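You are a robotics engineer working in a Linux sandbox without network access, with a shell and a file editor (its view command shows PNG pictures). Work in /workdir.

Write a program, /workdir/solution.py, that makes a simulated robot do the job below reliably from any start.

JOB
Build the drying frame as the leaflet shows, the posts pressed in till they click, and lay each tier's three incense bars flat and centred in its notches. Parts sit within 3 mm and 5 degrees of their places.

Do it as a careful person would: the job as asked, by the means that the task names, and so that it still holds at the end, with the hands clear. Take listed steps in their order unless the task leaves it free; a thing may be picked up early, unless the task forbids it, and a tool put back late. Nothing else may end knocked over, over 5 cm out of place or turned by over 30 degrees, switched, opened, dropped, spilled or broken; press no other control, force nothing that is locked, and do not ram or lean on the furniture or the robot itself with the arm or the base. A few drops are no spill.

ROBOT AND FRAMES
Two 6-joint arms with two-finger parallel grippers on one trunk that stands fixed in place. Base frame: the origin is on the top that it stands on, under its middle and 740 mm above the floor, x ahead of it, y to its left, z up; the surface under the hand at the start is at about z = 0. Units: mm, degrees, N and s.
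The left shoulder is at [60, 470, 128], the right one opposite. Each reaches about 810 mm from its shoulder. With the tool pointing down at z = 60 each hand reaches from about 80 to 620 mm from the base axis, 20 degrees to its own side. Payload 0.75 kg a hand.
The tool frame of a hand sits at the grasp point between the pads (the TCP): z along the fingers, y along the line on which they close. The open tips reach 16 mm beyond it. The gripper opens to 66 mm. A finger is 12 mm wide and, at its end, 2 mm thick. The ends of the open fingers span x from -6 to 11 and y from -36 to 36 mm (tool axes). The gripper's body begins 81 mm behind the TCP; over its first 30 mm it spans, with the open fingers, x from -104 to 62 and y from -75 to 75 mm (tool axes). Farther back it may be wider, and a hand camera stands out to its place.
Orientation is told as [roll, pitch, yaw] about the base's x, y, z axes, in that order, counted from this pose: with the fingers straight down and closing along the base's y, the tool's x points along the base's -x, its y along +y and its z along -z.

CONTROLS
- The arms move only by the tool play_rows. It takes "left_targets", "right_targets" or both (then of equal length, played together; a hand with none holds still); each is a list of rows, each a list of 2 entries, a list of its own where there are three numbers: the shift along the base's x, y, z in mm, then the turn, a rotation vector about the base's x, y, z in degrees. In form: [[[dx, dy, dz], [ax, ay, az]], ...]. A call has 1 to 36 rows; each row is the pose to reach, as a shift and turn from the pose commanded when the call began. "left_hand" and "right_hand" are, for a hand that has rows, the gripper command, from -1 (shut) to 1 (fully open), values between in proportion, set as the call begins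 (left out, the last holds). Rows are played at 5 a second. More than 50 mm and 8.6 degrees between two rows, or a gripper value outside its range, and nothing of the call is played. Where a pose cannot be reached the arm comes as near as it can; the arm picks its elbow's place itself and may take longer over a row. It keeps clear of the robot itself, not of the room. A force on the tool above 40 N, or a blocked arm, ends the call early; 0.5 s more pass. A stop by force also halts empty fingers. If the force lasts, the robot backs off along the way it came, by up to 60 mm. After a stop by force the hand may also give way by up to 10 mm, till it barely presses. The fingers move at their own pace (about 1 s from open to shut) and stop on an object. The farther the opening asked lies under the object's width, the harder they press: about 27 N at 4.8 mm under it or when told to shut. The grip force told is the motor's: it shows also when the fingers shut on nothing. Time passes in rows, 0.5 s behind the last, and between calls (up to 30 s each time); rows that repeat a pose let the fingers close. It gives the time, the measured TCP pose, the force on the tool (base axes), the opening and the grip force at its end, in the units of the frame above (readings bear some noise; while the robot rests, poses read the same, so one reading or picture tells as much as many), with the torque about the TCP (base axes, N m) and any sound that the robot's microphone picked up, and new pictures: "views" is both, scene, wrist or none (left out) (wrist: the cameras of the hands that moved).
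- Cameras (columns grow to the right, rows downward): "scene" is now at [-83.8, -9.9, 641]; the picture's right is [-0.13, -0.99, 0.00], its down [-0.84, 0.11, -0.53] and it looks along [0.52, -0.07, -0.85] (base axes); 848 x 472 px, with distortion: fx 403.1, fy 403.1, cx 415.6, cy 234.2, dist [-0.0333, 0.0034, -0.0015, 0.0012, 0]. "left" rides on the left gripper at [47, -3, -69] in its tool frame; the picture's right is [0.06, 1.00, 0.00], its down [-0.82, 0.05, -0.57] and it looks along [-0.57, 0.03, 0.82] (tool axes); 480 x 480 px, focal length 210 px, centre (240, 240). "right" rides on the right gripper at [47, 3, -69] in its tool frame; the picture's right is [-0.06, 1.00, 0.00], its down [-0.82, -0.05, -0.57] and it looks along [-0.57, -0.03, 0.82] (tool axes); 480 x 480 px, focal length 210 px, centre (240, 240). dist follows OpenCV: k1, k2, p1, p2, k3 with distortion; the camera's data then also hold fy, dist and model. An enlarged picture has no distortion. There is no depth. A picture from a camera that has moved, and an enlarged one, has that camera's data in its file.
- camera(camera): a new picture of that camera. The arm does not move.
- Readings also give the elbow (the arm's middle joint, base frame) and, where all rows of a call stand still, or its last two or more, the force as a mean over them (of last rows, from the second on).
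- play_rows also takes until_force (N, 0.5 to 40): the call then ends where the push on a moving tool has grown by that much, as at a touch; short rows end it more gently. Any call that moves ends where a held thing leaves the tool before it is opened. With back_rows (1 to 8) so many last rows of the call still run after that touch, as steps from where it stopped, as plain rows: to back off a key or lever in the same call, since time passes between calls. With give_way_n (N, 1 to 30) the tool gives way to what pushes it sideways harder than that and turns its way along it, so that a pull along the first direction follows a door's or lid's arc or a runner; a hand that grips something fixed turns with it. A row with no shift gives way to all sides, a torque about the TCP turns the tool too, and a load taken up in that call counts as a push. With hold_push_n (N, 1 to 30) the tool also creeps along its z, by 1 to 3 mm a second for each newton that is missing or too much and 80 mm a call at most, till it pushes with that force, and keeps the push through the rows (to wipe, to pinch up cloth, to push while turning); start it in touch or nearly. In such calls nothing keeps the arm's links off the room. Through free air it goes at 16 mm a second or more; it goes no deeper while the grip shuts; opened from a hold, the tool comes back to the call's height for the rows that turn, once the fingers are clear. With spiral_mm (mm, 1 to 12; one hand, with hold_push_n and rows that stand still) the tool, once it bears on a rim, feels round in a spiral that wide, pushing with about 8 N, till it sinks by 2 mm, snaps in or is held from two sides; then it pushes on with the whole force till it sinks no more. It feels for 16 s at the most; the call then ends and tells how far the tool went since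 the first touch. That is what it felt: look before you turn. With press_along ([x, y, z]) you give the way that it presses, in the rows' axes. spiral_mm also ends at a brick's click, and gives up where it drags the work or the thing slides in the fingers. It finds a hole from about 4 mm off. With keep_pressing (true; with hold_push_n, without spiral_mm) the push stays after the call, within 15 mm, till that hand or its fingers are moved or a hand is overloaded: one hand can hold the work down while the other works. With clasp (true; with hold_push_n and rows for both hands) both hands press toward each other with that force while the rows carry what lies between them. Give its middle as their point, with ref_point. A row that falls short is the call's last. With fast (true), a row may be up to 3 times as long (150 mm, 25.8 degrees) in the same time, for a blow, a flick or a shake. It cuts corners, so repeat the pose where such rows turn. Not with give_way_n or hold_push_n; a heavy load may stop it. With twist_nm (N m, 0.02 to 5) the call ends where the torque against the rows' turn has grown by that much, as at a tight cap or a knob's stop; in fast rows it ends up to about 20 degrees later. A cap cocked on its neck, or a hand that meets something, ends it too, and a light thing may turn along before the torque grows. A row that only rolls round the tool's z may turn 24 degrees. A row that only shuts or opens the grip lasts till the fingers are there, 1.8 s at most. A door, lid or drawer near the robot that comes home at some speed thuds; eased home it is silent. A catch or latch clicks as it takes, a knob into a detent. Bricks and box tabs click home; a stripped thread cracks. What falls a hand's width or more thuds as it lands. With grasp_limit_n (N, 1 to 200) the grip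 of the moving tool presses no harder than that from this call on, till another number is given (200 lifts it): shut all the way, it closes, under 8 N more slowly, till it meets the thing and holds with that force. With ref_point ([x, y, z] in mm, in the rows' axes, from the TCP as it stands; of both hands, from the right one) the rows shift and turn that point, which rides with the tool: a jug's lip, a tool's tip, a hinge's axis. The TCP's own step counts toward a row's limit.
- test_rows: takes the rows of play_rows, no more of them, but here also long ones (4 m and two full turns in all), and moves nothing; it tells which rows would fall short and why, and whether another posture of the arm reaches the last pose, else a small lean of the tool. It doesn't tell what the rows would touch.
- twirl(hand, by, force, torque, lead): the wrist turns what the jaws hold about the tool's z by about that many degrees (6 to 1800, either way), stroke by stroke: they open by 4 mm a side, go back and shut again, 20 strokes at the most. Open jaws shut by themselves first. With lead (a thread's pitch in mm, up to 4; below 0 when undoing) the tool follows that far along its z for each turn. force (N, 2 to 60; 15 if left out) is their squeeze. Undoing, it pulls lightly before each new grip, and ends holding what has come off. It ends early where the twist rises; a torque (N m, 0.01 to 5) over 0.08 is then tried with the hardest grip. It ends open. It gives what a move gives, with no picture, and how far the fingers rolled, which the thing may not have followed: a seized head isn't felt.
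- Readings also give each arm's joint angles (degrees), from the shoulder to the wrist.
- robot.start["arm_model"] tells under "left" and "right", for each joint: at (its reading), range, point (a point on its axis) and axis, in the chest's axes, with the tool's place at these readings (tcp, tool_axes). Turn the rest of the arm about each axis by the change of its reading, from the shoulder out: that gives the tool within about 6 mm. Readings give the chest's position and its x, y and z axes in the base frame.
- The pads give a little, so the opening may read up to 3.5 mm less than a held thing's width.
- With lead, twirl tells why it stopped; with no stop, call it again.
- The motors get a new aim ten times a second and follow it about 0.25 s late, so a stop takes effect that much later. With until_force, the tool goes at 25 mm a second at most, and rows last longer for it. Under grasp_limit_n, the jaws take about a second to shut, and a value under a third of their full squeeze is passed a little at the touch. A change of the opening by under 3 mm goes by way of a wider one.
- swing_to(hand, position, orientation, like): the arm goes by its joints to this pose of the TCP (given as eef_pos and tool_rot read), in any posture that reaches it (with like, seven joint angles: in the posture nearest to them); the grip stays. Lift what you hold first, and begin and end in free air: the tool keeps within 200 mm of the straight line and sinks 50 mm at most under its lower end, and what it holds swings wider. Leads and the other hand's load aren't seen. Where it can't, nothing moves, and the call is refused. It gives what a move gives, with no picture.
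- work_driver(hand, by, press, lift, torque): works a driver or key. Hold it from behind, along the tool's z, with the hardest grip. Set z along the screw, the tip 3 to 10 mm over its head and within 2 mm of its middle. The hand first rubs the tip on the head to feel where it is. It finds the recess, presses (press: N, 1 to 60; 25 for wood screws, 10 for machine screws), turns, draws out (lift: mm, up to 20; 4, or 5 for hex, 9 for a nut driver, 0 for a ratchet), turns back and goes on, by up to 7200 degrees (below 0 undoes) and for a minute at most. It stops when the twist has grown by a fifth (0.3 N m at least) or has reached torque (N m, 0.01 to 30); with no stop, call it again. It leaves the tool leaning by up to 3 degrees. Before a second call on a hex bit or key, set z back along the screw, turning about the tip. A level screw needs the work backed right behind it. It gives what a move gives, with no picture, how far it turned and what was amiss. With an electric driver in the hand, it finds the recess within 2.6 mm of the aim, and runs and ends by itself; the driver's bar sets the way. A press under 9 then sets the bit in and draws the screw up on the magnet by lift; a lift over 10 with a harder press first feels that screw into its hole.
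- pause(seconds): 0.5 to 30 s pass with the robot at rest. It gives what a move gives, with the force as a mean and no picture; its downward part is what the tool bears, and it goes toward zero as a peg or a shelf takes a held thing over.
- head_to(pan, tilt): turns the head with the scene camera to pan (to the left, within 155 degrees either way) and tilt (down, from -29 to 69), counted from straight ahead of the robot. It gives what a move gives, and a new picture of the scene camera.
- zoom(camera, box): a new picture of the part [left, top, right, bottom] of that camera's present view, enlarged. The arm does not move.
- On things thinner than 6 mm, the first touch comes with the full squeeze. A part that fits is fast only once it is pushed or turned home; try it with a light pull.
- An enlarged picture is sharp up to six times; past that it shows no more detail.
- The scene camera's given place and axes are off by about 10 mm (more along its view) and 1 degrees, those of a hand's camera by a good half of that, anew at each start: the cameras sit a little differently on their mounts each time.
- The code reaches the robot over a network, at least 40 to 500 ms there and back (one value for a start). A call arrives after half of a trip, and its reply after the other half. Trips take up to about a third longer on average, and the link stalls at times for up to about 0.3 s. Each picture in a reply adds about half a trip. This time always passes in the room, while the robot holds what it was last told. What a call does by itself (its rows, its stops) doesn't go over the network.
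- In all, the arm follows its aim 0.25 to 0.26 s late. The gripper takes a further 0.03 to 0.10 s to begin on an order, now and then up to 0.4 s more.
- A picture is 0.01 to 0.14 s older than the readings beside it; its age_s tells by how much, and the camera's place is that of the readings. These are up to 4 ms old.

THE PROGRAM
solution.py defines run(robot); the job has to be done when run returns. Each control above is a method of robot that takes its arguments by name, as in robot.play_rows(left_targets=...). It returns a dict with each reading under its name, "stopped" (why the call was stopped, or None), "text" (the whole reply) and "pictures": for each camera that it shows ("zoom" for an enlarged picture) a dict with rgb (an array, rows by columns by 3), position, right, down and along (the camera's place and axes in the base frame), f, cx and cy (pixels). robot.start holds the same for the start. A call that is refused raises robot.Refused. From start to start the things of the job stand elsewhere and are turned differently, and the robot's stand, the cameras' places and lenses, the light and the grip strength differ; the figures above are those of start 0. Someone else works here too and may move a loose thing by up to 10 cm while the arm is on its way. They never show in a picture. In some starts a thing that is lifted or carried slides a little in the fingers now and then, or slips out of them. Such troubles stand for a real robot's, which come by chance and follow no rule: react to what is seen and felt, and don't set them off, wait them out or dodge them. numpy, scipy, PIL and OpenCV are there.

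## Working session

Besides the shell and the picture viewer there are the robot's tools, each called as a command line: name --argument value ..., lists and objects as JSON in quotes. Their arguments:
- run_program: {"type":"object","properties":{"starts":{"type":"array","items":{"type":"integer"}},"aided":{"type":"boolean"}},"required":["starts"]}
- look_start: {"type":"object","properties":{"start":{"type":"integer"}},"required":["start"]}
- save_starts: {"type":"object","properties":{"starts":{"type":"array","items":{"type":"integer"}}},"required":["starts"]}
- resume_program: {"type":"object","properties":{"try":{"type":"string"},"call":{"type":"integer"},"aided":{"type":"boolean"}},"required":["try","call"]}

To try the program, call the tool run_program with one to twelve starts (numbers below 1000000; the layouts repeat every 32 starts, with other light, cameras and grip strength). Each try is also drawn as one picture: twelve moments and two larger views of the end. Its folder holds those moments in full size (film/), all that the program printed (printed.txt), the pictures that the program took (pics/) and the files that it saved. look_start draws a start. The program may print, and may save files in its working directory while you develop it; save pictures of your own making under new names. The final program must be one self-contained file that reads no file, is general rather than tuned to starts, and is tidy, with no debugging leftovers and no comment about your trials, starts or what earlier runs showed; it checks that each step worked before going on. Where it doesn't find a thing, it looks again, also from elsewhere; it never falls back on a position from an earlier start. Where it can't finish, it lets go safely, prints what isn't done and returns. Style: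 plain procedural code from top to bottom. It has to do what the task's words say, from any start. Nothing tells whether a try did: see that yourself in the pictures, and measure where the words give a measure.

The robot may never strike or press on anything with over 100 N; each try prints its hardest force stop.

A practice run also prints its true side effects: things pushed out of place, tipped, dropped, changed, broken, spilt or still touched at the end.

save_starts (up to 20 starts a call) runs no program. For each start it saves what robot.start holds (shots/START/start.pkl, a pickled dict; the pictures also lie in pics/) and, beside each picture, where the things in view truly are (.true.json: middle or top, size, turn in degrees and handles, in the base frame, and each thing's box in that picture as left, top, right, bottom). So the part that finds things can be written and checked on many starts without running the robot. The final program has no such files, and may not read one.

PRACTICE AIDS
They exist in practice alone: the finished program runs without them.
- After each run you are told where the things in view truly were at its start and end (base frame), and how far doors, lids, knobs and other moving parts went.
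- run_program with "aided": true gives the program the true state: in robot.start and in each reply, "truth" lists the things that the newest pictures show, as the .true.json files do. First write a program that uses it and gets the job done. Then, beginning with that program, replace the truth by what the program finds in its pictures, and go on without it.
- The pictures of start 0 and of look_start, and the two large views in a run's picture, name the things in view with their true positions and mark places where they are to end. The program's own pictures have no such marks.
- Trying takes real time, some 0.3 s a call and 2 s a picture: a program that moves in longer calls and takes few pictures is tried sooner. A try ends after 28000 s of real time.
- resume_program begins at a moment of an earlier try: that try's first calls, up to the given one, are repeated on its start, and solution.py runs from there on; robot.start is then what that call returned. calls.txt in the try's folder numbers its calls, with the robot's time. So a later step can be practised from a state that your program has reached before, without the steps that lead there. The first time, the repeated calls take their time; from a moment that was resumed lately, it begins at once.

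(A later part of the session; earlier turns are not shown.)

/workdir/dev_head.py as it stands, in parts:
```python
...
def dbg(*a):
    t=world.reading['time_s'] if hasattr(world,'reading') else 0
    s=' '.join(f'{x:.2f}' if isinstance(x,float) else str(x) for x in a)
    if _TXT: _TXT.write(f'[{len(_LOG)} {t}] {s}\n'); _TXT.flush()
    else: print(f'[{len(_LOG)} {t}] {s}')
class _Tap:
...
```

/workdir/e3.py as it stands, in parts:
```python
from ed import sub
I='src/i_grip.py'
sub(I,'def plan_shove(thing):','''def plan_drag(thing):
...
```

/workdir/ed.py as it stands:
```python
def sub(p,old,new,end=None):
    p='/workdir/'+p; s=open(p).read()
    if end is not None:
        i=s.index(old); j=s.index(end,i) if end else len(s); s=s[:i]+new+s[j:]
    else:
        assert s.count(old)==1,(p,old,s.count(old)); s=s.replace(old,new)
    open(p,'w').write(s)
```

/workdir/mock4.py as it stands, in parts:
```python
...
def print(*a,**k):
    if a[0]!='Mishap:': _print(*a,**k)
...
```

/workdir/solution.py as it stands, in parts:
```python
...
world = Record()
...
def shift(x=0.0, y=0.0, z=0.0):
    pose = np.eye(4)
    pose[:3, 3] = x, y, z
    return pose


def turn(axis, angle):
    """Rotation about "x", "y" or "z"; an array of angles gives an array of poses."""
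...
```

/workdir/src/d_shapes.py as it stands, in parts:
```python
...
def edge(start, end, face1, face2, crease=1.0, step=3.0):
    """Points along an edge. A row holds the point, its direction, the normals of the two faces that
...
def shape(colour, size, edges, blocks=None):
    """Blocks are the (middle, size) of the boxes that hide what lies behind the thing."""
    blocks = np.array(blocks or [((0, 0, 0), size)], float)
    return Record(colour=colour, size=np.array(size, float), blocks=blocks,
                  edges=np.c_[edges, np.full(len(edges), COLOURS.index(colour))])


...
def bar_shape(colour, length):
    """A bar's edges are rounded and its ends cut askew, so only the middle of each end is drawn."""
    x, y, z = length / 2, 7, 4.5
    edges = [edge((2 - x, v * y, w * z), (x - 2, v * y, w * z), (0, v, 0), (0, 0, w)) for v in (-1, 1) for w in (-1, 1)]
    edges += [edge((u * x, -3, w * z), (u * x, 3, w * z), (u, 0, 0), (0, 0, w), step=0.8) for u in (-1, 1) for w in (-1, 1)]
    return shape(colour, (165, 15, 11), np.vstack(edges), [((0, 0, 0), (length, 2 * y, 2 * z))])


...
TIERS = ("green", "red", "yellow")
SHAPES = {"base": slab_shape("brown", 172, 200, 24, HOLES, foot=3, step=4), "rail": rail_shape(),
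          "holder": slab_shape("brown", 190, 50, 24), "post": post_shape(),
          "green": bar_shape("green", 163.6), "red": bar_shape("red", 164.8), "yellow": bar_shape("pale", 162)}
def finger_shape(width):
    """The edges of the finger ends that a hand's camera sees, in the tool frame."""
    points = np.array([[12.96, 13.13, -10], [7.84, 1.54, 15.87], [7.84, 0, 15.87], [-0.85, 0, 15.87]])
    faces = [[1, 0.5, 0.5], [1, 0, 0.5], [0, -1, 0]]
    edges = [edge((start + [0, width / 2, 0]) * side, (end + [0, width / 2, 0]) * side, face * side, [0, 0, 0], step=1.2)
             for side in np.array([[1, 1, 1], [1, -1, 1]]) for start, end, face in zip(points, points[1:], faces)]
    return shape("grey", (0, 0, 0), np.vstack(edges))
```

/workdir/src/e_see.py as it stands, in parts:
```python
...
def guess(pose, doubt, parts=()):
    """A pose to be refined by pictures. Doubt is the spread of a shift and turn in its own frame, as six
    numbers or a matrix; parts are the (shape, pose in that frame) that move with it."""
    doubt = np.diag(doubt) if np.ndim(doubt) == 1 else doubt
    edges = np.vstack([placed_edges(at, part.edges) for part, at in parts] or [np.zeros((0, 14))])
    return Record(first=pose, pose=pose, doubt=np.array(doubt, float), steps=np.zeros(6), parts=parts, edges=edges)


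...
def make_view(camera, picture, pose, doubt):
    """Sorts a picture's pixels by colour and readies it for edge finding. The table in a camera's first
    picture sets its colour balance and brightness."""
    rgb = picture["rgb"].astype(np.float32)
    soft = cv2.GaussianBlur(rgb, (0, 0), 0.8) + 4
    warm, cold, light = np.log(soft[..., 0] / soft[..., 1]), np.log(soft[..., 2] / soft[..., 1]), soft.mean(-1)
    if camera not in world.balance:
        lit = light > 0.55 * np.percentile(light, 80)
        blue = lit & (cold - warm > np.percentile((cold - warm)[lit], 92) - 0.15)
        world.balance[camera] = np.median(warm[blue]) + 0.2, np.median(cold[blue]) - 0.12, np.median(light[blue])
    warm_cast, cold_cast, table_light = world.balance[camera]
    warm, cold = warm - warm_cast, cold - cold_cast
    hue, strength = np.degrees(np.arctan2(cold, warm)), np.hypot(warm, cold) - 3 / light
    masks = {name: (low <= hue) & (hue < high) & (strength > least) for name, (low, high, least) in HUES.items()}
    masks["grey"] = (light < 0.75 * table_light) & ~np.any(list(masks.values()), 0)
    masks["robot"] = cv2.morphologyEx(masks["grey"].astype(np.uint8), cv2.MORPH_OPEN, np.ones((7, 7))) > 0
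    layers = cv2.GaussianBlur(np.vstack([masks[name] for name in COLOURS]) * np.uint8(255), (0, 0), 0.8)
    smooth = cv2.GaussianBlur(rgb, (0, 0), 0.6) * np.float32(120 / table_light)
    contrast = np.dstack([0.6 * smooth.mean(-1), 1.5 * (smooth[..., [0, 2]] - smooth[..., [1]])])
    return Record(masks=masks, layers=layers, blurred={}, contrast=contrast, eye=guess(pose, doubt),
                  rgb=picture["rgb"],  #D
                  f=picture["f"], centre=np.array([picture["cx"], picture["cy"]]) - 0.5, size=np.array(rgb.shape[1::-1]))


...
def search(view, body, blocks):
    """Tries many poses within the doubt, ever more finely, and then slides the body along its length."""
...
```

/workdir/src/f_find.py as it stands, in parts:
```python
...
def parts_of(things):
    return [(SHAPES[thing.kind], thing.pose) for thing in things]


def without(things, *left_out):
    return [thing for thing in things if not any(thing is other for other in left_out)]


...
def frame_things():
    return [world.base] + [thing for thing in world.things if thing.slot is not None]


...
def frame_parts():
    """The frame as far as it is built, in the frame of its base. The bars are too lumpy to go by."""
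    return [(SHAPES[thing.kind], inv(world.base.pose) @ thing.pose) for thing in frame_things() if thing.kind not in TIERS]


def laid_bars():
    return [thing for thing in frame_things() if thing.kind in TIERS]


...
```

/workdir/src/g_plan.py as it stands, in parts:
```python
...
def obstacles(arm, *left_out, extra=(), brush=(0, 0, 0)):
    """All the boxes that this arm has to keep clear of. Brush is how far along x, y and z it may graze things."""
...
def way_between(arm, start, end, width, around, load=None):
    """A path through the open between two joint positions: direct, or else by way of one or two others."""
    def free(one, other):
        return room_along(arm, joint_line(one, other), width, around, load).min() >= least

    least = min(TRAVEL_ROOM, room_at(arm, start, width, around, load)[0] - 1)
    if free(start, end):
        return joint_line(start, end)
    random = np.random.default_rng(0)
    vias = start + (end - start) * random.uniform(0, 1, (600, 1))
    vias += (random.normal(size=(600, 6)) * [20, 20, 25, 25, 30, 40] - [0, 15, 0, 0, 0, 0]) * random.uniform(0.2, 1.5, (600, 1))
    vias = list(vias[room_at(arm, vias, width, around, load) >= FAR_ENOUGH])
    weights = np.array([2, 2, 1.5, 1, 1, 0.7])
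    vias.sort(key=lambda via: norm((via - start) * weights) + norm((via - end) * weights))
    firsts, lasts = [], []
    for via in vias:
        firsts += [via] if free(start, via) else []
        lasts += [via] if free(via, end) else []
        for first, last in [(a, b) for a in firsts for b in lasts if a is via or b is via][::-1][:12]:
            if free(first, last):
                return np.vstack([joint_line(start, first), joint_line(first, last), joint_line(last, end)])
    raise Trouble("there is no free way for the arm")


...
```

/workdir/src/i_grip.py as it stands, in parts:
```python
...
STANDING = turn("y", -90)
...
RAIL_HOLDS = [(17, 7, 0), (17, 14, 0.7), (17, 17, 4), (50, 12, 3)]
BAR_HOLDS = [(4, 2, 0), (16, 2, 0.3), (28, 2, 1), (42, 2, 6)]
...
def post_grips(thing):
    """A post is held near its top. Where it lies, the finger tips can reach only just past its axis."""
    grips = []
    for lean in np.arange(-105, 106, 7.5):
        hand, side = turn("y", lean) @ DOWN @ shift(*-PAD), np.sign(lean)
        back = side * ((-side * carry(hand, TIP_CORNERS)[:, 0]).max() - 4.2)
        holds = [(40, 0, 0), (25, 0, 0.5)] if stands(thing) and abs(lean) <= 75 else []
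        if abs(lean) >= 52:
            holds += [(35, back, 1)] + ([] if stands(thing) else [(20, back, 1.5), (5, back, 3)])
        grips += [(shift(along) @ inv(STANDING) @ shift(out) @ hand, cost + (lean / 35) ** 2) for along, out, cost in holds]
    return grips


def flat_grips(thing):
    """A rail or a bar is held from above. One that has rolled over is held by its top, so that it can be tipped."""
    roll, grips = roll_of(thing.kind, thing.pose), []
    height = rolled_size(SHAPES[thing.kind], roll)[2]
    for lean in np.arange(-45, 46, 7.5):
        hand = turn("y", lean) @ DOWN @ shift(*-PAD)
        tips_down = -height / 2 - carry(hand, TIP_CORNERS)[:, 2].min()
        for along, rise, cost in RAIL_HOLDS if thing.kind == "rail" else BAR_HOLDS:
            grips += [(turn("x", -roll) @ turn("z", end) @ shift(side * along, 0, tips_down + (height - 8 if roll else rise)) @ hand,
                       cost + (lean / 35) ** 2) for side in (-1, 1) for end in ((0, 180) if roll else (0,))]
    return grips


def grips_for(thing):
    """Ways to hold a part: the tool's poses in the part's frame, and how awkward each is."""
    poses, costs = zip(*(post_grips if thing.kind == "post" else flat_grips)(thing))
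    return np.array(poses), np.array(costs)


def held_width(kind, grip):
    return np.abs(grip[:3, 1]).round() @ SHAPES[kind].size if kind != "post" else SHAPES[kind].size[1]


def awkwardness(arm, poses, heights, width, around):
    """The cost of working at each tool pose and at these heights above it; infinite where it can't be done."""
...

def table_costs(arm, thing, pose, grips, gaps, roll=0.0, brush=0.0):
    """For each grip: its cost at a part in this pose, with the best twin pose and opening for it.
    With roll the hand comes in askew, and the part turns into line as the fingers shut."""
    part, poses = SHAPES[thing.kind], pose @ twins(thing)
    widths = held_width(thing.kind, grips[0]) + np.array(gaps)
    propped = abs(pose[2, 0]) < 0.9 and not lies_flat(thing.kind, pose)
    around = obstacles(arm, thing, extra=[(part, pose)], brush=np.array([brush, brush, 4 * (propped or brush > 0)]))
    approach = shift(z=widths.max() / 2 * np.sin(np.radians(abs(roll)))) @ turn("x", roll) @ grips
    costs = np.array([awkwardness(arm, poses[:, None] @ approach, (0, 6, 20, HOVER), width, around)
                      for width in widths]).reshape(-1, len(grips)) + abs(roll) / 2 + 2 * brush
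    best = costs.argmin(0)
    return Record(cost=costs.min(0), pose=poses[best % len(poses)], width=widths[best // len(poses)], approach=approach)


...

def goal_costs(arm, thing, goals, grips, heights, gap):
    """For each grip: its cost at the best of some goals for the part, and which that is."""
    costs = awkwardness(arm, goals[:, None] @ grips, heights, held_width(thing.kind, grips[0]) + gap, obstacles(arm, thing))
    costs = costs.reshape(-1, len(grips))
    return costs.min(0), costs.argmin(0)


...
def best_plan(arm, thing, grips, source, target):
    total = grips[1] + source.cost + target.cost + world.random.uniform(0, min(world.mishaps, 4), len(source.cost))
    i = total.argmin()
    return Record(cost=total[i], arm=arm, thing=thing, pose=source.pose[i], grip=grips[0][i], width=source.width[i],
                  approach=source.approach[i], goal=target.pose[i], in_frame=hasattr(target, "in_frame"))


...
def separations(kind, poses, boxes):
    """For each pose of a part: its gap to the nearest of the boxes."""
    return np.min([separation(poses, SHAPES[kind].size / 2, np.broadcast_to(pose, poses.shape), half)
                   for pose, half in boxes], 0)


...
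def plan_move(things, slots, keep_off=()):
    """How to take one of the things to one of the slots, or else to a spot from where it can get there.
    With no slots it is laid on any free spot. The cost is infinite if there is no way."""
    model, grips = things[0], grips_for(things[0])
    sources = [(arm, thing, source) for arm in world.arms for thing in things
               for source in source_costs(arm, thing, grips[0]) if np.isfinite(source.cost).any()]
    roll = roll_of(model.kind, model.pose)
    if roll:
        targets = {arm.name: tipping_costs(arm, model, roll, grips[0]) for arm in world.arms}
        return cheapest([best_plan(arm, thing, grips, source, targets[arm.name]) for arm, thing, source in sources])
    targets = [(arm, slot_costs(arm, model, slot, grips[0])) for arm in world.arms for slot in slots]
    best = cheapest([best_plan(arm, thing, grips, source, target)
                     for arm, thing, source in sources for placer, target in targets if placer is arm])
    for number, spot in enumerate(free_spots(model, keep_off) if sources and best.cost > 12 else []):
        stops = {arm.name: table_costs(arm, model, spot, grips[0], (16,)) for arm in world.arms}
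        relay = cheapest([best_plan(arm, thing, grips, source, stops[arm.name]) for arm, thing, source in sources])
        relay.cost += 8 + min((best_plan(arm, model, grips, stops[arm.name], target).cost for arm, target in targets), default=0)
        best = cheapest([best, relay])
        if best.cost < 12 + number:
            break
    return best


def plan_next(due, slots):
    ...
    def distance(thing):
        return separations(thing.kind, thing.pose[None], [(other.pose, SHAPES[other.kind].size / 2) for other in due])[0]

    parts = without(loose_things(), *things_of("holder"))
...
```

```bash
cd /workdir && cat > tmp/e.py <<'EOF'
from ed import sub
sub('src/d_shapes.py','    edges = [edge((2 - x, v * y, w * z)','''    signs = list(product((-1, 1), repeat=2))
    edges = [edge((2 - x, v * y, w * z), (x - 2, v * y, w * z), (0, v, 0), (0, 0, w)) for v, w in signs]
    edges += [edge((u * x, -3, w * z), (u * x, 3, w * z), (u, 0, 0), (0, 0, w), step=0.8) for u, w in signs]
''',end='    return shape(colour, (165')
sub('src/d_shapes.py','''    faces = [[1, 0.5, 0.5], [1, 0, 0.5], [0, -1, 0]]
    edges = [edge((start + [0, width / 2, 0]) * side, (end + [0, width / 2, 0]) * side, face * side, [0, 0, 0], step=1.2)
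''','''    points, faces = points + [0, width / 2, 0], [[1, 0.5, 0.5], [1, 0, 0.5], [0, -1, 0]]
    edges = [edge(start * side, end * side, face * side, [0, 0, 0], step=1.2)
''')
sub('src/e_see.py','''    return Record(masks=masks, layers=layers, blurred={}, contrast=contrast, eye=guess(pose, doubt),
                  rgb=picture["rgb"],  #D
                  f=picture["f"], centre=''','''    return Record(masks=masks, layers=layers, blurred={}, contrast=contrast, eye=guess(pose, doubt), f=picture["f"],
                  rgb=picture["rgb"],  #D
                  centre=''')
sub('src/f_find.py','''    return [(SHAPES[thing.kind], inv(world.base.pose) @ thing.pose) for thing in frame_things() if thing.kind not in TIERS]
''','''    return [(part, inv(world.base.pose) @ pose) for part, pose in parts_of(without(frame_things(), *laid_bars()))]
''')
sub('src/g_plan.py','''    vias += (random.normal(size=(600, 6)) * [20, 20, 25, 25, 30, 40] - [0, 15, 0, 0, 0, 0]) * random.uniform(0.2, 1.5, (600, 1))
''','''    detours = random.normal([0, -15, 0, 0, 0, 0], [20, 20, 25, 25, 30, 40], (600, 6))
    vias += detours * random.uniform(0.2, 1.5, (600, 1))
''')
sub('src/i_grip.py','''        grips += [(shift(along) @ inv(STANDING) @ shift(out) @ hand, cost + (lean / 35) ** 2) for along, out, cost in holds]
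''','''        for along, out, cost in holds:
            grips.append((shift(along) @ inv(STANDING) @ shift(out) @ hand, cost + (lean / 35) ** 2))
''')
sub('src/i_grip.py','''        for along, rise, cost in RAIL_HOLDS if thing.kind == "rail" else BAR_HOLDS:
''','''        holds = RAIL_HOLDS if thing.kind == "rail" else BAR_HOLDS
        for (along, rise, cost), side, end in product(holds, (-1, 1), (0, 180) if roll else (0,)):
            place = shift(side * along, 0, tips_down + (height - 8 if roll else rise))
            grips.append((turn("x", -roll) @ turn("z", end) @ place @ hand, cost + (lean / 35) ** 2))
    return grips


''',end='def grips_for')
sub('src/i_grip.py','''def goal_costs(arm, thing, goals, grips, heights, gap):''','''def goal_costs(arm, thing, goals, grips, heights, slack):''')
sub('src/i_grip.py','''    costs = awkwardness(arm, goals[:, None] @ grips, heights, held_width(thing.kind, grips[0]) + gap, obstacles(arm, thing))
    costs = costs.reshape(-1, len(grips))
''','''    width = held_width(thing.kind, grips[0]) + slack
    costs = awkwardness(arm, goals[:, None] @ grips, heights, width, obstacles(arm, thing)).reshape(-1, len(grips))
''')
sub('src/i_grip.py','def table_costs(arm, thing, pose, grips, gaps, roll','def table_costs(arm, thing, pose, grips, slacks, roll')
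sub('src/i_grip.py','np.array(gaps)','np.array(slacks)')
sub('src/i_grip.py','''        relay.cost += 8 + min((best_plan(arm, model, grips, stops[arm.name], target).cost for arm, target in targets), default=0)
''','''        onward = [best_plan(arm, model, grips, stops[arm.name], target).cost for arm, target in targets]
        relay.cost += 8 + min(onward, default=0)
''')
sub('src/i_grip.py','''        return separations(thing.kind, thing.pose[None], [(other.pose, SHAPES[other.kind].size / 2) for other in due])[0]
''','''        return separations(thing.kind, thing.pose[None], [(pose, part.size / 2) for part, pose in parts_of(due)])[0]
''')
EOF
PYTHONPATH=. python3 tmp/e.py; sed -i 's/            place = shift(side \* along/            offset = shift(side * along/; s/@ turn("z", end) @ place @ hand/@ turn("z", end) @ offset @ hand/' src/i_grip.py; grep -n '.\{121,\}' src/*.py | grep -v '#D$'
cat > build.py <<'EOF'
import sys,glob,re
"""python3 build.py final | dev [extra.py]   (a dev build loads its harness from another file)"""
src=''.join(open(f).read() for f in sorted(glob.glob('src/*.py')))
if sys.argv[1]=='final':
    src=''.join(l for l in src.splitlines(True) if not re.search(r'#D$',l.rstrip())).rstrip()+'\n'
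else:
    extra=open(sys.argv[2]).read() if len(sys.argv)>2 else ''
    open('harness.py','w').write(open('dev_head.py').read()+'\n'+extra+'''
_run=run
def run(robot):
    t=_time.time()
    try: _run(_Tap(robot))
    except Exception:
        import traceback; dbg(traceback.format_exc()); print(traceback.format_exc().splitlines()[-1])
    finally: dbg('real',_time.time()-t,'cpu',_time.process_time())
''')
    src+="\nexec(compile(open('/workdir/harness.py').read(),'/workdir/harness.py','exec'),globals())\n"
open('solution.py','w').write(src)
EOF
python3 build.py final; python3 lint.py x | tail -3; wc solution.py; (timeout 300 python3 mock.py 1 | tail -2); cat t43.py | head -30
```

```text
undefined set()
unused {'run'}
long []
 2064 12665 97069 solution.py
The frame is built and filled.
1 calls 325 cpu 32.247225284576416
exec(open('dev.py').read())
import time,cProfile,pstats
def dbg(*a): pass
def start(n):
    st=pickle.load(open(f'shots/{n}/start.pkl','rb'))
    world.things, world.balance, world.scene_error = [], {}, np.eye(4); world.upset=False
    p=st['pictures']['scene']
    return make_view('scene',p,told_pose(p),np.zeros(6))
pr=cProfile.Profile(); pr.enable()
for n in sys.argv[1:]:
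    t=time.time(); v=start(n); find_table(v); find_missing(v); print(n,{k:lacking(k) for k in NEEDED if lacking(k)},time.time()-t)
pr.disable(); pstats.Stats(pr).sort_stats('cumtime').print_stats(14)
```

run_program --starts '[9,11]'

```text
start 9: the program ran to its end; ended at 1250 s after 533 calls; force stops 0; side effects: none; picture: runs/024_start9/film.png
truly, at the start (base frame, mm): drying frame base middle [422.0, -42.0, 12.0], turned -83.0 degrees; notched rail middle [410.0, 101.0, 14.0], turned -4.0 degrees; notched rail middle [415.0, -191.0, 14.0], turned -3.0 degrees; fresh pine bar middle [107.0, 241.0, 6.0], turned 104.0 degrees; fresh pine bar middle [158.0, 32.0, 6.0], turned -102.0 degrees; fresh pine bar middle [262.0, 166.0, 6.0], turned -111.0 degrees; notched rail middle [172.0, 240.0, 14.0], turned 99.0 degrees; notched rail middle [445.0, -249.0, 14.0], turned 13.0 degrees; fresh rose bar middle [96.0, -285.0, 6.0], turned -116.0 degrees; fresh rose bar middle [239.0, -125.0, 6.0], turned -83.0 degrees; fresh rose bar middle [287.0, -45.0, 6.0], turned -90.0 degrees; notched rail middle [456.0, 349.0, 14.0], turned -137.0 degrees; notched rail middle [430.0, -360.0, 14.0], turned -142.0 degrees; fresh sandalwood bar middle [181.0, -279.0, 6.0], turned -80.0 degrees; fresh sandalwood bar middle [240.0, -365.0, 6.0], turned 92.0 degrees; fresh sandalwood bar middle [295.0, -300.0, 6.0], turned -81.0 degrees
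truly, at the end (base frame, mm): drying frame base middle [422.0, -42.0, 12.0], turned -83.0 degrees; notched rail middle [414.0, 18.0, 94.0], turned 7.0 degrees; notched rail middle [430.0, -101.0, 66.0], turned 7.0 degrees; fresh pine bar middle [389.0, -45.0, 45.0], turned -83.0 degrees; fresh pine bar middle [422.0, -41.0, 45.0], turned 97.0 degrees; fresh pine bar middle [456.0, -37.0, 45.0], turned -83.0 degrees; notched rail middle [415.0, 17.0, 66.0], turned 7.0 degrees; notched rail middle [429.0, -102.0, 94.0], turned -173.0 degrees; fresh rose bar middle [422.0, -42.0, 73.0], turned 97.0 degrees; fresh rose bar middle [389.0, -45.0, 73.0], turned 97.0 degrees; fresh rose bar middle [456.0, -38.0, 73.0], turned -83.0 degrees; notched rail middle [415.0, 18.0, 38.0], turned 7.0 degrees; notched rail middle [430.0, -101.0, 38.0], turned -173.0 degrees; fresh sandalwood bar middle [420.0, -43.0, 101.0], turned -83.0 degrees; fresh sandalwood bar middle [387.0, -46.0, 101.0], turned 97.0 degrees; fresh sandalwood bar middle [455.0, -38.0, 101.0], turned 97.0 degrees
The frame is built and filled.

start 11: the program ran to its end; ended at 1283 s after 564 calls; force stops 0; side effects: none; picture: runs/024_start11/film.png
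truly, at the start (base frame, mm): drying frame base middle [428.0, -35.0, 12.0], turned -94.0 degrees; notched rail middle [442.0, 109.0, 14.0], turned -2.0 degrees; notched rail middle [442.0, -196.0, 14.0], turned 2.0 degrees; fresh pine bar middle [158.0, 201.0, 6.0], turned -127.0 degrees; fresh pine bar middle [249.0, 155.0, 6.0], turned -85.0 degrees; fresh pine bar middle [287.0, 155.0, 6.0], turned -90.0 degrees; notched rail middle [395.0, 159.0, 14.0], turned -2.0 degrees; notched rail middle [389.0, -251.0, 14.0], turned -2.0 degrees; fresh rose bar middle [173.0, -32.0, 6.0], turned 65.0 degrees; fresh rose bar middle [242.0, -45.0, 6.0], turned -90.0 degrees; fresh rose bar middle [289.0, -87.0, 6.0], turned 79.0 degrees; notched rail middle [522.0, 353.0, 14.0], turned 174.0 degrees; notched rail middle [443.0, -320.0, 14.0], turned 2.0 degrees; fresh sandalwood bar middle [128.0, -224.0, 6.0], turned 56.0 degrees; fresh sandalwood bar middle [396.0, -394.0, 6.0], turned -175.0 degrees; fresh sandalwood bar middle [235.0, -256.0, 6.0], turned 87.0 degrees
truly, at the end (base frame, mm): drying frame base middle [427.0, -34.0, 12.0], turned -95.0 degrees; notched rail middle [432.0, 26.0, 94.0], turned -5.0 degrees; notched rail middle [422.0, -95.0, 66.0], turned 175.0 degrees; fresh pine bar middle [427.0, -35.0, 45.0], turned 86.0 degrees; fresh pine bar middle [395.0, -31.0, 45.0], turned -95.0 degrees; fresh pine bar middle [461.0, -36.0, 45.0], turned 85.0 degrees; notched rail middle [432.0, 26.0, 66.0], turned 175.0 degrees; notched rail middle [422.0, -94.0, 94.0], turned -5.0 degrees; fresh rose bar middle [394.0, -31.0, 73.0], turned -95.0 degrees; fresh rose bar middle [428.0, -33.0, 73.0], turned 85.0 degrees; fresh rose bar middle [462.0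, -36.0, 73.0], turned 85.0 degrees; notched rail middle [432.0, 25.0, 38.0], turned -5.0 degrees; notched rail middle [423.0, -94.0, 38.0], turned 175.0 degrees; fresh sandalwood bar middle [394.0, -31.0, 101.0], turned -95.0 degrees; fresh sandalwood bar middle [426.0, -34.0, 101.0], turned 85.0 degrees; fresh sandalwood bar middle [462.0, -36.0, 101.0], turned -95.0 degrees
The frame is built and filled.
```

```bash
cd /workdir && cp -r src old/src_024 && cp solution.py old/solution_024.py && python3 build.py dev
```

```text
(no output)
```

run_program --starts '[4,13,16,17,18,19]'

```text
start 4: the program ran to its end; ended at 1457 s after 620 calls; force stops 0; side effects: none; picture: runs/025_start4/film.png
truly, at the start (base frame, mm): drying frame base middle [416.0, -33.0, 12.0], turned -87.0 degrees; notched rail middle [419.0, 108.0, 14.0], turned 0.0 degrees; notched rail middle [381.0, -186.0, 14.0], turned -2.0 degrees; fresh pine bar middle [65.0, 154.0, 6.0], turned -58.0 degrees; fresh pine bar middle [223.0, 164.0, 6.0], turned -73.0 degrees; fresh pine bar middle [289.0, 149.0, 6.0], turned -91.0 degrees; notched rail middle [410.0, 152.0, 14.0], turned 0.0 degrees; notched rail middle [110.0, -178.0, 14.0], turned 66.0 degrees; fresh rose bar middle [155.0, 7.0, 6.0], turned -83.0 degrees; fresh rose bar middle [245.0, -54.0, 6.0], turned -91.0 degrees; fresh rose bar middle [276.0, -32.0, 6.0], turned -90.0 degrees; notched rail middle [416.0, 208.0, 14.0], turned 178.0 degrees; notched rail middle [414.0, -274.0, 14.0], turned -172.0 degrees; fresh sandalwood bar middle [193.0, -267.0, 6.0], turned -102.0 degrees; fresh sandalwood bar middle [294.0, -352.0, 6.0], turned -82.0 degrees; fresh sandalwood bar middle [473.0, -387.0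, 6.0], turned -177.0 degrees
truly, at the end (base frame, mm): drying frame base middle [416.0, -35.0, 12.0], turned -87.0 degrees; notched rail middle [420.0, -94.0, 94.0], turned 3.0 degrees; notched rail middle [420.0, -94.0, 66.0], turned -177.0 degrees; fresh pine bar middle [416.0, -34.0, 45.0], turned 93.0 degrees; fresh pine bar middle [382.0, -37.0, 45.0], turned 93.0 degrees; fresh pine bar middle [449.0, -34.0, 45.0], turned 93.0 degrees; notched rail middle [413.0, 25.0, 94.0], turned 3.0 degrees; notched rail middle [414.0, 25.0, 66.0], turned -177.0 degrees; fresh rose bar middle [418.0, -31.0, 73.0], turned -87.0 degrees; fresh rose bar middle [383.0, -35.0, 73.0], turned -87.0 degrees; fresh rose bar middle [450.0, -31.0, 73.0], turned -87.0 degrees; notched rail middle [413.0, 25.0, 38.0], turned -177.0 degrees; notched rail middle [419.0, -94.0, 38.0], turned 3.0 degrees; fresh sandalwood bar middle [450.0, -33.0, 101.0], turned 93.0 degrees; fresh sandalwood bar middle [417.0, -35.0, 101.0], turned -87.0 degrees; fresh sandalwood bar middle [384.0, -36.0, 101.0], turned 93.0 degrees
Mishap: the green does not go in
Mishap: the rail has slipped out
The frame is built and filled.

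start 13: the program ran to its end; ended at 1678 s after 698 calls; force stops 0; side effects: none; picture: runs/025_start13/film.png
truly, at the start (base frame, mm): drying frame base middle [432.0, -72.0, 12.0], turned -90.0 degrees; notched rail middle [567.0, 273.0, 14.0], turned -68.0 degrees; notched rail middle [459.0, -393.0, 14.0], turned -13.0 degrees; fresh pine bar middle [431.0, 81.0, 6.0], turned 8.0 degrees; fresh pine bar middle [181.0, 156.0, 6.0], turned -103.0 degrees; fresh pine bar middle [424.0, 367.0, 6.0], turned 163.0 degrees; notched rail middle [353.0, 148.0, 14.0], turned 4.0 degrees; notched rail middle [432.0, -222.0, 14.0], turned -8.0 degrees; fresh rose bar middle [192.0, -74.0, 6.0], turned -91.0 degrees; fresh rose bar middle [119.0, -135.0, 6.0], turned 101.0 degrees; fresh rose bar middle [302.0, -19.0, 6.0], turned -94.0 degrees; notched rail middle [396.0, 209.0, 14.0], turned 0.0 degrees; notched rail middle [421.0, -297.0, 14.0], turned 167.0 degrees; fresh sandalwood bar middle [252.0, -374.0, 6.0], turned 89.0 degrees; fresh sandalwood bar middle [255.0, -47.0, 6.0], turned -84.0 degrees; fresh sandalwood bar middle [314.0, -288.0, 6.0], turned -95.0 degrees
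truly, at the end (base frame, mm): drying frame base middle [432.0, -73.0, 12.0], turned -90.0 degrees; notched rail middle [432.0, -13.0, 94.0], turned 0.0 degrees; notched rail middle [432.0, -13.0, 38.0], turned -180.0 degrees; fresh pine bar middle [465.0, -72.0, 45.0], turned -90.0 degrees; fresh pine bar middle [398.0, -73.0, 45.0], turned -90.0 degrees; fresh pine bar middle [433.0, -73.0, 45.0], turned -90.0 degrees; notched rail middle [433.0, -14.0, 66.0], turned 0.0 degrees; notched rail middle [432.0, -133.0, 66.0], turned 0.0 degrees; fresh rose bar middle [398.0, -73.0, 73.0], turned -90.0 degrees; fresh rose bar middle [432.0, -74.0, 73.0], turned -90.0 degrees; fresh rose bar middle [466.0, -73.0, 73.0], turned -90.0 degrees; notched rail middle [432.0, -133.0, 94.0], turned -180.0 degrees; notched rail middle [432.0, -133.0, 38.0], turned 180.0 degrees; fresh sandalwood bar middle [399.0, -75.0, 101.0], turned -90.0 degrees; fresh sandalwood bar middle [431.0, -74.0, 101.0], turned 90.0 degrees; fresh sandalwood bar middle [467.0, -74.0, 101.0], turned -90.0 degrees
Mishap: the rail is not where it was
Mishap: the yellow is not where it was
Mishap: the yellow is not where it was
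Mishap: the yellow is not where it was
Mishap: the yellow is not where it was
Mishap: the yellow is not where it was
The frame is built and filled.

start 16: the program ran to its end; ended at 1321 s after 551 calls; force stops 0; side effects: none; picture: runs/025_start16/film.png
truly, at the start (base frame, mm): drying frame base middle [320.0, -50.0, 12.0], turned -93.0 degrees; notched rail middle [295.0, 87.0, 14.0], turned -1.0 degrees; notched rail middle [307.0, -187.0, 14.0], turned -2.0 degrees; fresh pine bar middle [-16.0, 199.0, 6.0], turned -97.0 degrees; fresh pine bar middle [334.0, 146.0, 6.0], turned -4.0 degrees; fresh pine bar middle [183.0, 292.0, 6.0], turned 97.0 degrees; notched rail middle [303.0, 377.0, 14.0], turned -143.0 degrees; notched rail middle [333.0, -270.0, 14.0], turned -23.0 degrees; fresh rose bar middle [92.0, 82.0, 6.0], turned -98.0 degrees; fresh rose bar middle [-8.0, -155.0, 6.0], turned -35.0 degrees; fresh rose bar middle [156.0, -3.0, 6.0], turned -80.0 degrees; notched rail middle [299.0, 217.0, 14.0], turned 4.0 degrees; notched rail middle [348.0, -398.0, 14.0], turned 153.0 degrees; fresh sandalwood bar middle [96.0, -254.0, 6.0], turned -86.0 degrees; fresh sandalwood bar middle [148.0, -201.0, 6.0], turned -84.0 degrees; fresh sandalwood bar middle [192.0, -185.0, 6.0], turned -88.0 degrees
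truly, at the end (base frame, mm): drying frame base middle [320.0, -50.0, 12.0], turned -94.0 degrees; notched rail middle [324.0, 10.0, 94.0], turned 176.0 degrees; notched rail middle [324.0, 11.0, 66.0], turned 176.0 degrees; fresh pine bar middle [286.0, -48.0, 45.0], turned 86.0 degrees; fresh pine bar middle [319.0, -49.0, 45.0], turned -94.0 degrees; fresh pine bar middle [352.0, -51.0, 45.0], turned 86.0 degrees; notched rail middle [324.0, 10.0, 38.0], turned -4.0 degrees; notched rail middle [315.0, -110.0, 38.0], turned 176.0 degrees; fresh rose bar middle [354.0, -51.0, 73.0], turned -94.0 degrees; fresh rose bar middle [286.0, -46.0, 73.0], turned -94.0 degrees; fresh rose bar middle [320.0, -49.0, 73.0], turned 86.0 degrees; notched rail middle [316.0, -110.0, 94.0], turned -4.0 degrees; notched rail middle [316.0, -109.0, 66.0], turned -4.0 degrees; fresh sandalwood bar middle [288.0, -47.0, 101.0], turned -94.0 degrees; fresh sandalwood bar middle [353.0, -52.0, 101.0], turned 86.0 degrees; fresh sandalwood bar middle [321.0, -50.0, 101.0], turned -94.0 degrees
Mishap: the rail is not where it was
The frame is built and filled.

start 17: the program ran to its end; ended at 1329 s after 559 calls; force stops 0; side effects: none; picture: runs/025_start17/film.png
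truly, at the start (base frame, mm): drying frame base middle [379.0, 2.0, 12.0], turned -88.0 degrees; notched rail middle [254.0, 137.0, 14.0], turned -174.0 degrees; notched rail middle [375.0, -136.0, 14.0], turned 2.0 degrees; fresh pine bar middle [85.0, 152.0, 6.0], turned -93.0 degrees; fresh pine bar middle [371.0, 234.0, 6.0], turned -20.0 degrees; fresh pine bar middle [146.0, 215.0, 6.0], turned -84.0 degrees; notched rail middle [16.0, 172.0, 14.0], turned 71.0 degrees; notched rail middle [358.0, -211.0, 14.0], turned 2.0 degrees; fresh rose bar middle [137.0, 30.0, 6.0], turned -85.0 degrees; fresh rose bar middle [188.0, -15.0, 6.0], turned -88.0 degrees; fresh rose bar middle [238.0, 21.0, 6.0], turned -97.0 degrees; notched rail middle [295.0, 451.0, 14.0], turned 1.0 degrees; notched rail middle [349.0, -333.0, 14.0], turned -55.0 degrees; fresh sandalwood bar middle [0.0, -136.0, 6.0], turned -50.0 degrees; fresh sandalwood bar middle [152.0, -208.0, 6.0], turned -101.0 degrees; fresh sandalwood bar middle [222.0, -190.0, 6.0], turned -90.0 degrees
truly, at the end (base frame, mm): drying frame base middle [379.0, 2.0, 12.0], turned -88.0 degrees; notched rail middle [378.0, 62.0, 66.0], turned -178.0 degrees; notched rail middle [381.0, -57.0, 94.0], turned 2.0 degrees; fresh pine bar middle [413.0, 3.0, 45.0], turned -88.0 degrees; fresh pine bar middle [345.0, 1.0, 45.0], turned 92.0 degrees; fresh pine bar middle [380.0, 2.0, 45.0], turned 92.0 degrees; notched rail middle [377.0, 62.0, 94.0], turned -178.0 degrees; notched rail middle [381.0, -58.0, 66.0], turned -178.0 degrees; fresh rose bar middle [345.0, 1.0, 73.0], turned 91.0 degrees; fresh rose bar middle [380.0, 2.0, 73.0], turned 91.0 degrees; fresh rose bar middle [413.0, 3.0, 73.0],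 turned 92.0 degrees; notched rail middle [378.0, 62.0, 38.0], turned -178.0 degrees; notched rail middle [382.0, -57.0, 38.0], turned 2.0 degrees; fresh sandalwood bar middle [379.0, 1.0, 101.0], turned -89.0 degrees; fresh sandalwood bar middle [345.0, 0.0, 101.0], turned 92.0 degrees; fresh sandalwood bar middle [412.0, 3.0, 101.0], turned 92.0 degrees
The frame is built and filled.

start 18: the program ran to its end; ended at 1186 s after 522 calls; force stops 0; side effects: none; picture: runs/025_start18/film.png
truly, at the start (base frame, mm): drying frame base middle [413.0, -27.0, 12.0], turned -87.0 degrees; notched rail middle [417.0, 149.0, 14.0], turned 26.0 degrees; notched rail middle [397.0, -178.0, 14.0], turned -8.0 degrees; fresh pine bar middle [144.0, 161.0, 6.0], turned -59.0 degrees; fresh pine bar middle [248.0, 155.0, 6.0], turned -93.0 degrees; fresh pine bar middle [294.0, 116.0, 6.0], turned -91.0 degrees; notched rail middle [639.0, 255.0, 14.0], turned 58.0 degrees; notched rail middle [430.0, -257.0, 14.0], turned -5.0 degrees; fresh rose bar middle [149.0, -40.0, 6.0], turned -89.0 degrees; fresh rose bar middle [217.0, -64.0, 6.0], turned -68.0 degrees; fresh rose bar middle [288.0, -134.0, 6.0], turned 98.0 degrees; notched rail middle [334.0, 353.0, 14.0], turned -167.0 degrees; notched rail middle [454.0, -401.0, 14.0], turned -172.0 degrees; fresh sandalwood bar middle [198.0, -245.0, 6.0], turned -90.0 degrees; fresh sandalwood bar middle [245.0, -322.0, 6.0], turned -92.0 degrees; fresh sandalwood bar middle [58.0, -158.0, 6.0], turned 69.0 degrees
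truly, at the end (base frame, mm): drying frame base middle [413.0, -27.0, 12.0], turned -87.0 degrees; notched rail middle [411.0, 33.0, 38.0], turned -178.0 degrees; notched rail middle [416.0, -86.0, 66.0], turned -178.0 degrees; fresh pine bar middle [414.0, -27.0, 45.0], turned 93.0 degrees; fresh pine bar middle [380.0, -28.0, 45.0], turned -87.0 degrees; fresh pine bar middle [449.0, -25.0, 45.0], turned -87.0 degrees; notched rail middle [640.0, 254.0, 14.0], turned 57.0 degrees; notched rail middle [416.0, -87.0, 38.0], turned 2.0 degrees; fresh rose bar middle [414.0, -26.0, 73.0], turned 93.0 degrees; fresh rose bar middle [380.0, -28.0, 73.0], turned 93.0 degrees; fresh rose bar middle [448.0, -24.0, 73.0], turned 93.0 degrees; notched rail middle [411.0, 33.0, 66.0], turned 3.0 degrees; notched rail middle [416.0, -87.0, 94.0], turned 2.0 degrees; fresh sandalwood bar middle [198.0, -245.0, 6.0], turned -90.0 degrees; fresh sandalwood bar middle [245.0, -322.0, 6.0], turned -92.0 degrees; fresh sandalwood bar middle [58.0, -158.0, 6.0], turned 69.0 degrees
Mishap: there is no way to bring a rail to its place
Mishap: there is no way to bring a rail to its place
Mishap: there is no way to bring a rail to its place
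Mishap: there is no way to bring a rail to its place
Mishap: there is no way to bring a rail to its place
Mishap: there is no way to bring a rail to its place
Mishap: there is no way to bring a rail to its place
Mishap: there is no way to bring a rail to its place
Mishap: there is no way to bring a rail to its place
Giving up: too many mishaps in a row. Not done: the top rails, the yellow bars.

start 19: the program ran to its end; ended at 1223 s after 523 calls; force stops 0; side effects: none; picture: runs/025_start19/film.png
truly, at the start (base frame, mm): drying frame base middle [257.0, -2.0, 12.0], turned -87.0 degrees; notched rail middle [264.0, 133.0, 14.0], turned -4.0 degrees; notched rail middle [-67.0, -144.0, 14.0], turned 84.0 degrees; fresh pine bar middle [52.0, 238.0, 6.0], turned -84.0 degrees; fresh pine bar middle [99.0, 253.0, 6.0], turned -93.0 degrees; fresh pine bar middle [137.0, 205.0, 6.0], turned -90.0 degrees; notched rail middle [269.0, 258.0, 14.0], turned -173.0 degrees; notched rail middle [263.0, -157.0, 14.0], turned 6.0 degrees; fresh rose bar middle [84.0, 19.0, 6.0], turned -93.0 degrees; fresh rose bar middle [-71.0, 247.0, 6.0], turned 53.0 degrees; fresh rose bar middle [131.0, 13.0, 6.0], turned -87.0 degrees; notched rail middle [333.0, 435.0, 14.0], turned 34.0 degrees; notched rail middle [333.0, -279.0, 14.0], turned -72.0 degrees; fresh sandalwood bar middle [2.0, -189.0, 6.0], turned -95.0 degrees; fresh sandalwood bar middle [79.0, -207.0, 6.0], turned -101.0 degrees; fresh sandalwood bar middle [152.0, -204.0, 6.0], turned -82.0 degrees
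truly, at the end (base frame, mm): drying frame base middle [257.0, -2.0, 12.0], turned -87.0 degrees; notched rail middle [254.0, 58.0, 94.0], turned 3.0 degrees; notched rail middle [259.0, -62.0, 94.0], turned -177.0 degrees; fresh pine bar middle [257.0, -1.0, 45.0], turned 93.0 degrees; fresh pine bar middle [223.0, -3.0, 45.0], turned -88.0 degrees; fresh pine bar middle [291.0, -2.0, 45.0], turned -87.0 degrees; notched rail middle [254.0, 58.0, 66.0], turned -178.0 degrees; notched rail middle [260.0, -61.0, 38.0], turned -177.0 degrees; fresh rose bar middle [223.0, -4.0, 73.0], turned -87.0 degrees; fresh rose bar middle [257.0, -2.0, 73.0], turned -87.0 degrees; fresh rose bar middle [291.0, -1.0, 73.0], turned -87.0 degrees; notched rail middle [254.0, 58.0, 38.0], turned 3.0 degrees; notched rail middle [259.0, -61.0, 66.0], turned -177.0 degrees; fresh sandalwood bar middle [257.0, -1.0, 101.0], turned -87.0 degrees; fresh sandalwood bar middle [223.0, -5.0, 101.0], turned 93.0 degrees; fresh sandalwood bar middle [291.0, 0.0, 101.0], turned 92.0 degrees
The frame is built and filled.
```

```bash
cd /workdir && grep -E "room|calibration|MISHAP|plan " runs/025_start18/dbg.txt | cut -c1-200 | tail -32 | head -26; ls runs/025_start18/w*.pkl | tail -10 | tr '\n' ' '; ls runs/025_start18/film | tr '\n' ' '
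```

```text
[4 8.4] room 734.00 -600 (np.float64(517.5), np.float64(-296.0), np.float64(283.5))
[50 133.2] calibration [  1.52  -0.58   0.31  -3.81  -1.08   0.97   5.27  -0.3    2.88   0.4   -0.31   0.16  -2.83  -0.62   0.64   4.58   0.66  -3.77   1.56  -4.82 -11.31   0.48  -0.35   0.32  19.1   
[53 133.2] room 751.50 -648.50 (np.float64(538.5), np.float64(-310.0), np.float64(283.5))
[114 280.2] plan post left 1.98 [400.67 245.95  63.  ] [ 46.01   0.   -10.96] [-0.71  0.    0.71] 36.00 True [ 63. -60.  52.]
[141 344.8] plan post left 0.79 [354.49 246.96  63.01] [48.64  0.   -9.03] [-0.87  0.    0.5 ] 36.00 True [-63. -60.  52.]
[166 399.0] plan post left 0.50 [493.54 243.37  62.97] [49.75  0.   -7.83] [-0.92  0.    0.38] 36.00 True [63. 60. 52.]
[193 461.2] plan post left 0.42 [447.08 244.75  62.99] [50.69  0.   -6.49] [-0.97  0.    0.26] 36.00 True [-63.  60.  52.]
[216 509.3] plan rail right 0.93 [ 437.4  -261.89   14.  ] [22.04  0.    9.39] [-0.13  0.   -0.99] 46.00 True [  0. -60.  26.]
[240 563.0] plan rail left 2.45 [424.06 145.11  14.  ] [22.04  0.    9.39] [-0.13  0.   -0.99] 46.00 True [ 0. 60. 26.]
[266 626.2] plan green left 1.33 [149.44 157.14   5.5 ] [-8.17  0.   12.81] [-0.38  0.   -0.92] 39.00 True [ 0.   0.  32.5]
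[293 685.6] plan green left 2.93 [254.43 151.98   5.5 ] [-9.51  0.   12.99] [-0.26  0.   -0.97] 39.00 True [-34.    0.   32.5]
[316 739.0] plan green right 4.75 [301.09 113.14   5.5 ] [14.64  0.   15.11] [ 0.38  0.   -0.92] 39.00 True [34.   0.  32.5]
[343 798.7] plan rail right 0.42 [ 404.46 -182.72   14.  ] [-10.51   0.     9.49] [-0.26  0.   -0.97] 46.00 True [  0. -60.  54.]
[368 853.4] plan rail left 0.50 [341.14 351.51  14.  ] [-9.17  0.    9.31] [-0.38  0.   -0.92] 46.00 True [ 0. 60. 54.]
[390 903.2] plan red right 0.67 [155.8 -43.7   5.5] [ 2.49  0.   12.99] [-0.26  0.   -0.97] 39.00 True [ 0.   0.  60.5]
[414 959.8] plan red right 1.96 [224.88 -68.02   5.5 ] [-0.5  0.  12.5] [ 0.  0. -1.] 39.00 True [-34.    0.   60.5]
[440 1016.6] plan red right 3.63 [ 295.5 -138.2    5.5] [ 2.49  0.   12.99] [-0.26  0.   -0.97] 39.00 True [34.   0.  60.5]
[465 1069.2] plan rail right 0.42 [ 461.85 -405.82   14.  ] [-10.51   0.     9.49] [-0.26  0.   -0.97] 46.00 True [  0. -60.  82.]
[489 1121.3] plan drag left [712.84 285.86  14.  ] [616.83 313.84  14.  ] [659.8  319.15  37.65] [ 0.2  -0.55 -0.81]
[506 1166.6] MISHAP there is no way to bring a rail to its place
[508 1166.6] MISHAP there is no way to bring a rail to its place
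[510 1166.6] MISHAP there is no way to bring a rail to its place
[512 1166.6] MISHAP there is no way to bring a rail to its place
[514 1166.6] MISHAP there is no way to bring a rail to its place
[516 1166.6] MISHAP there is no way to bring a rail to its place
[518 1166.6] MISHAP there is no way to bring a rail to its place
runs/025_start18/w0488.pkl runs/025_start18/w0505.pkl runs/025_start18/w0507.pkl runs/025_start18/w0509.pkl runs/025_start18/w0511.pkl runs/025_start18/w0513.pkl runs/025_start18/w0515.pkl runs/025_start18/w0517.pkl runs/025_start18/w0519.pkl runs/025_start18/w0521.pkl 00_0s.png 01_39s.png 02_83s.png 03_132s.png 04_186s.png 05_277s.png 06_399s.png 07_551s.png 08_760s.png 09_891s.png 10_1046s.png 11_1186s.png 
```

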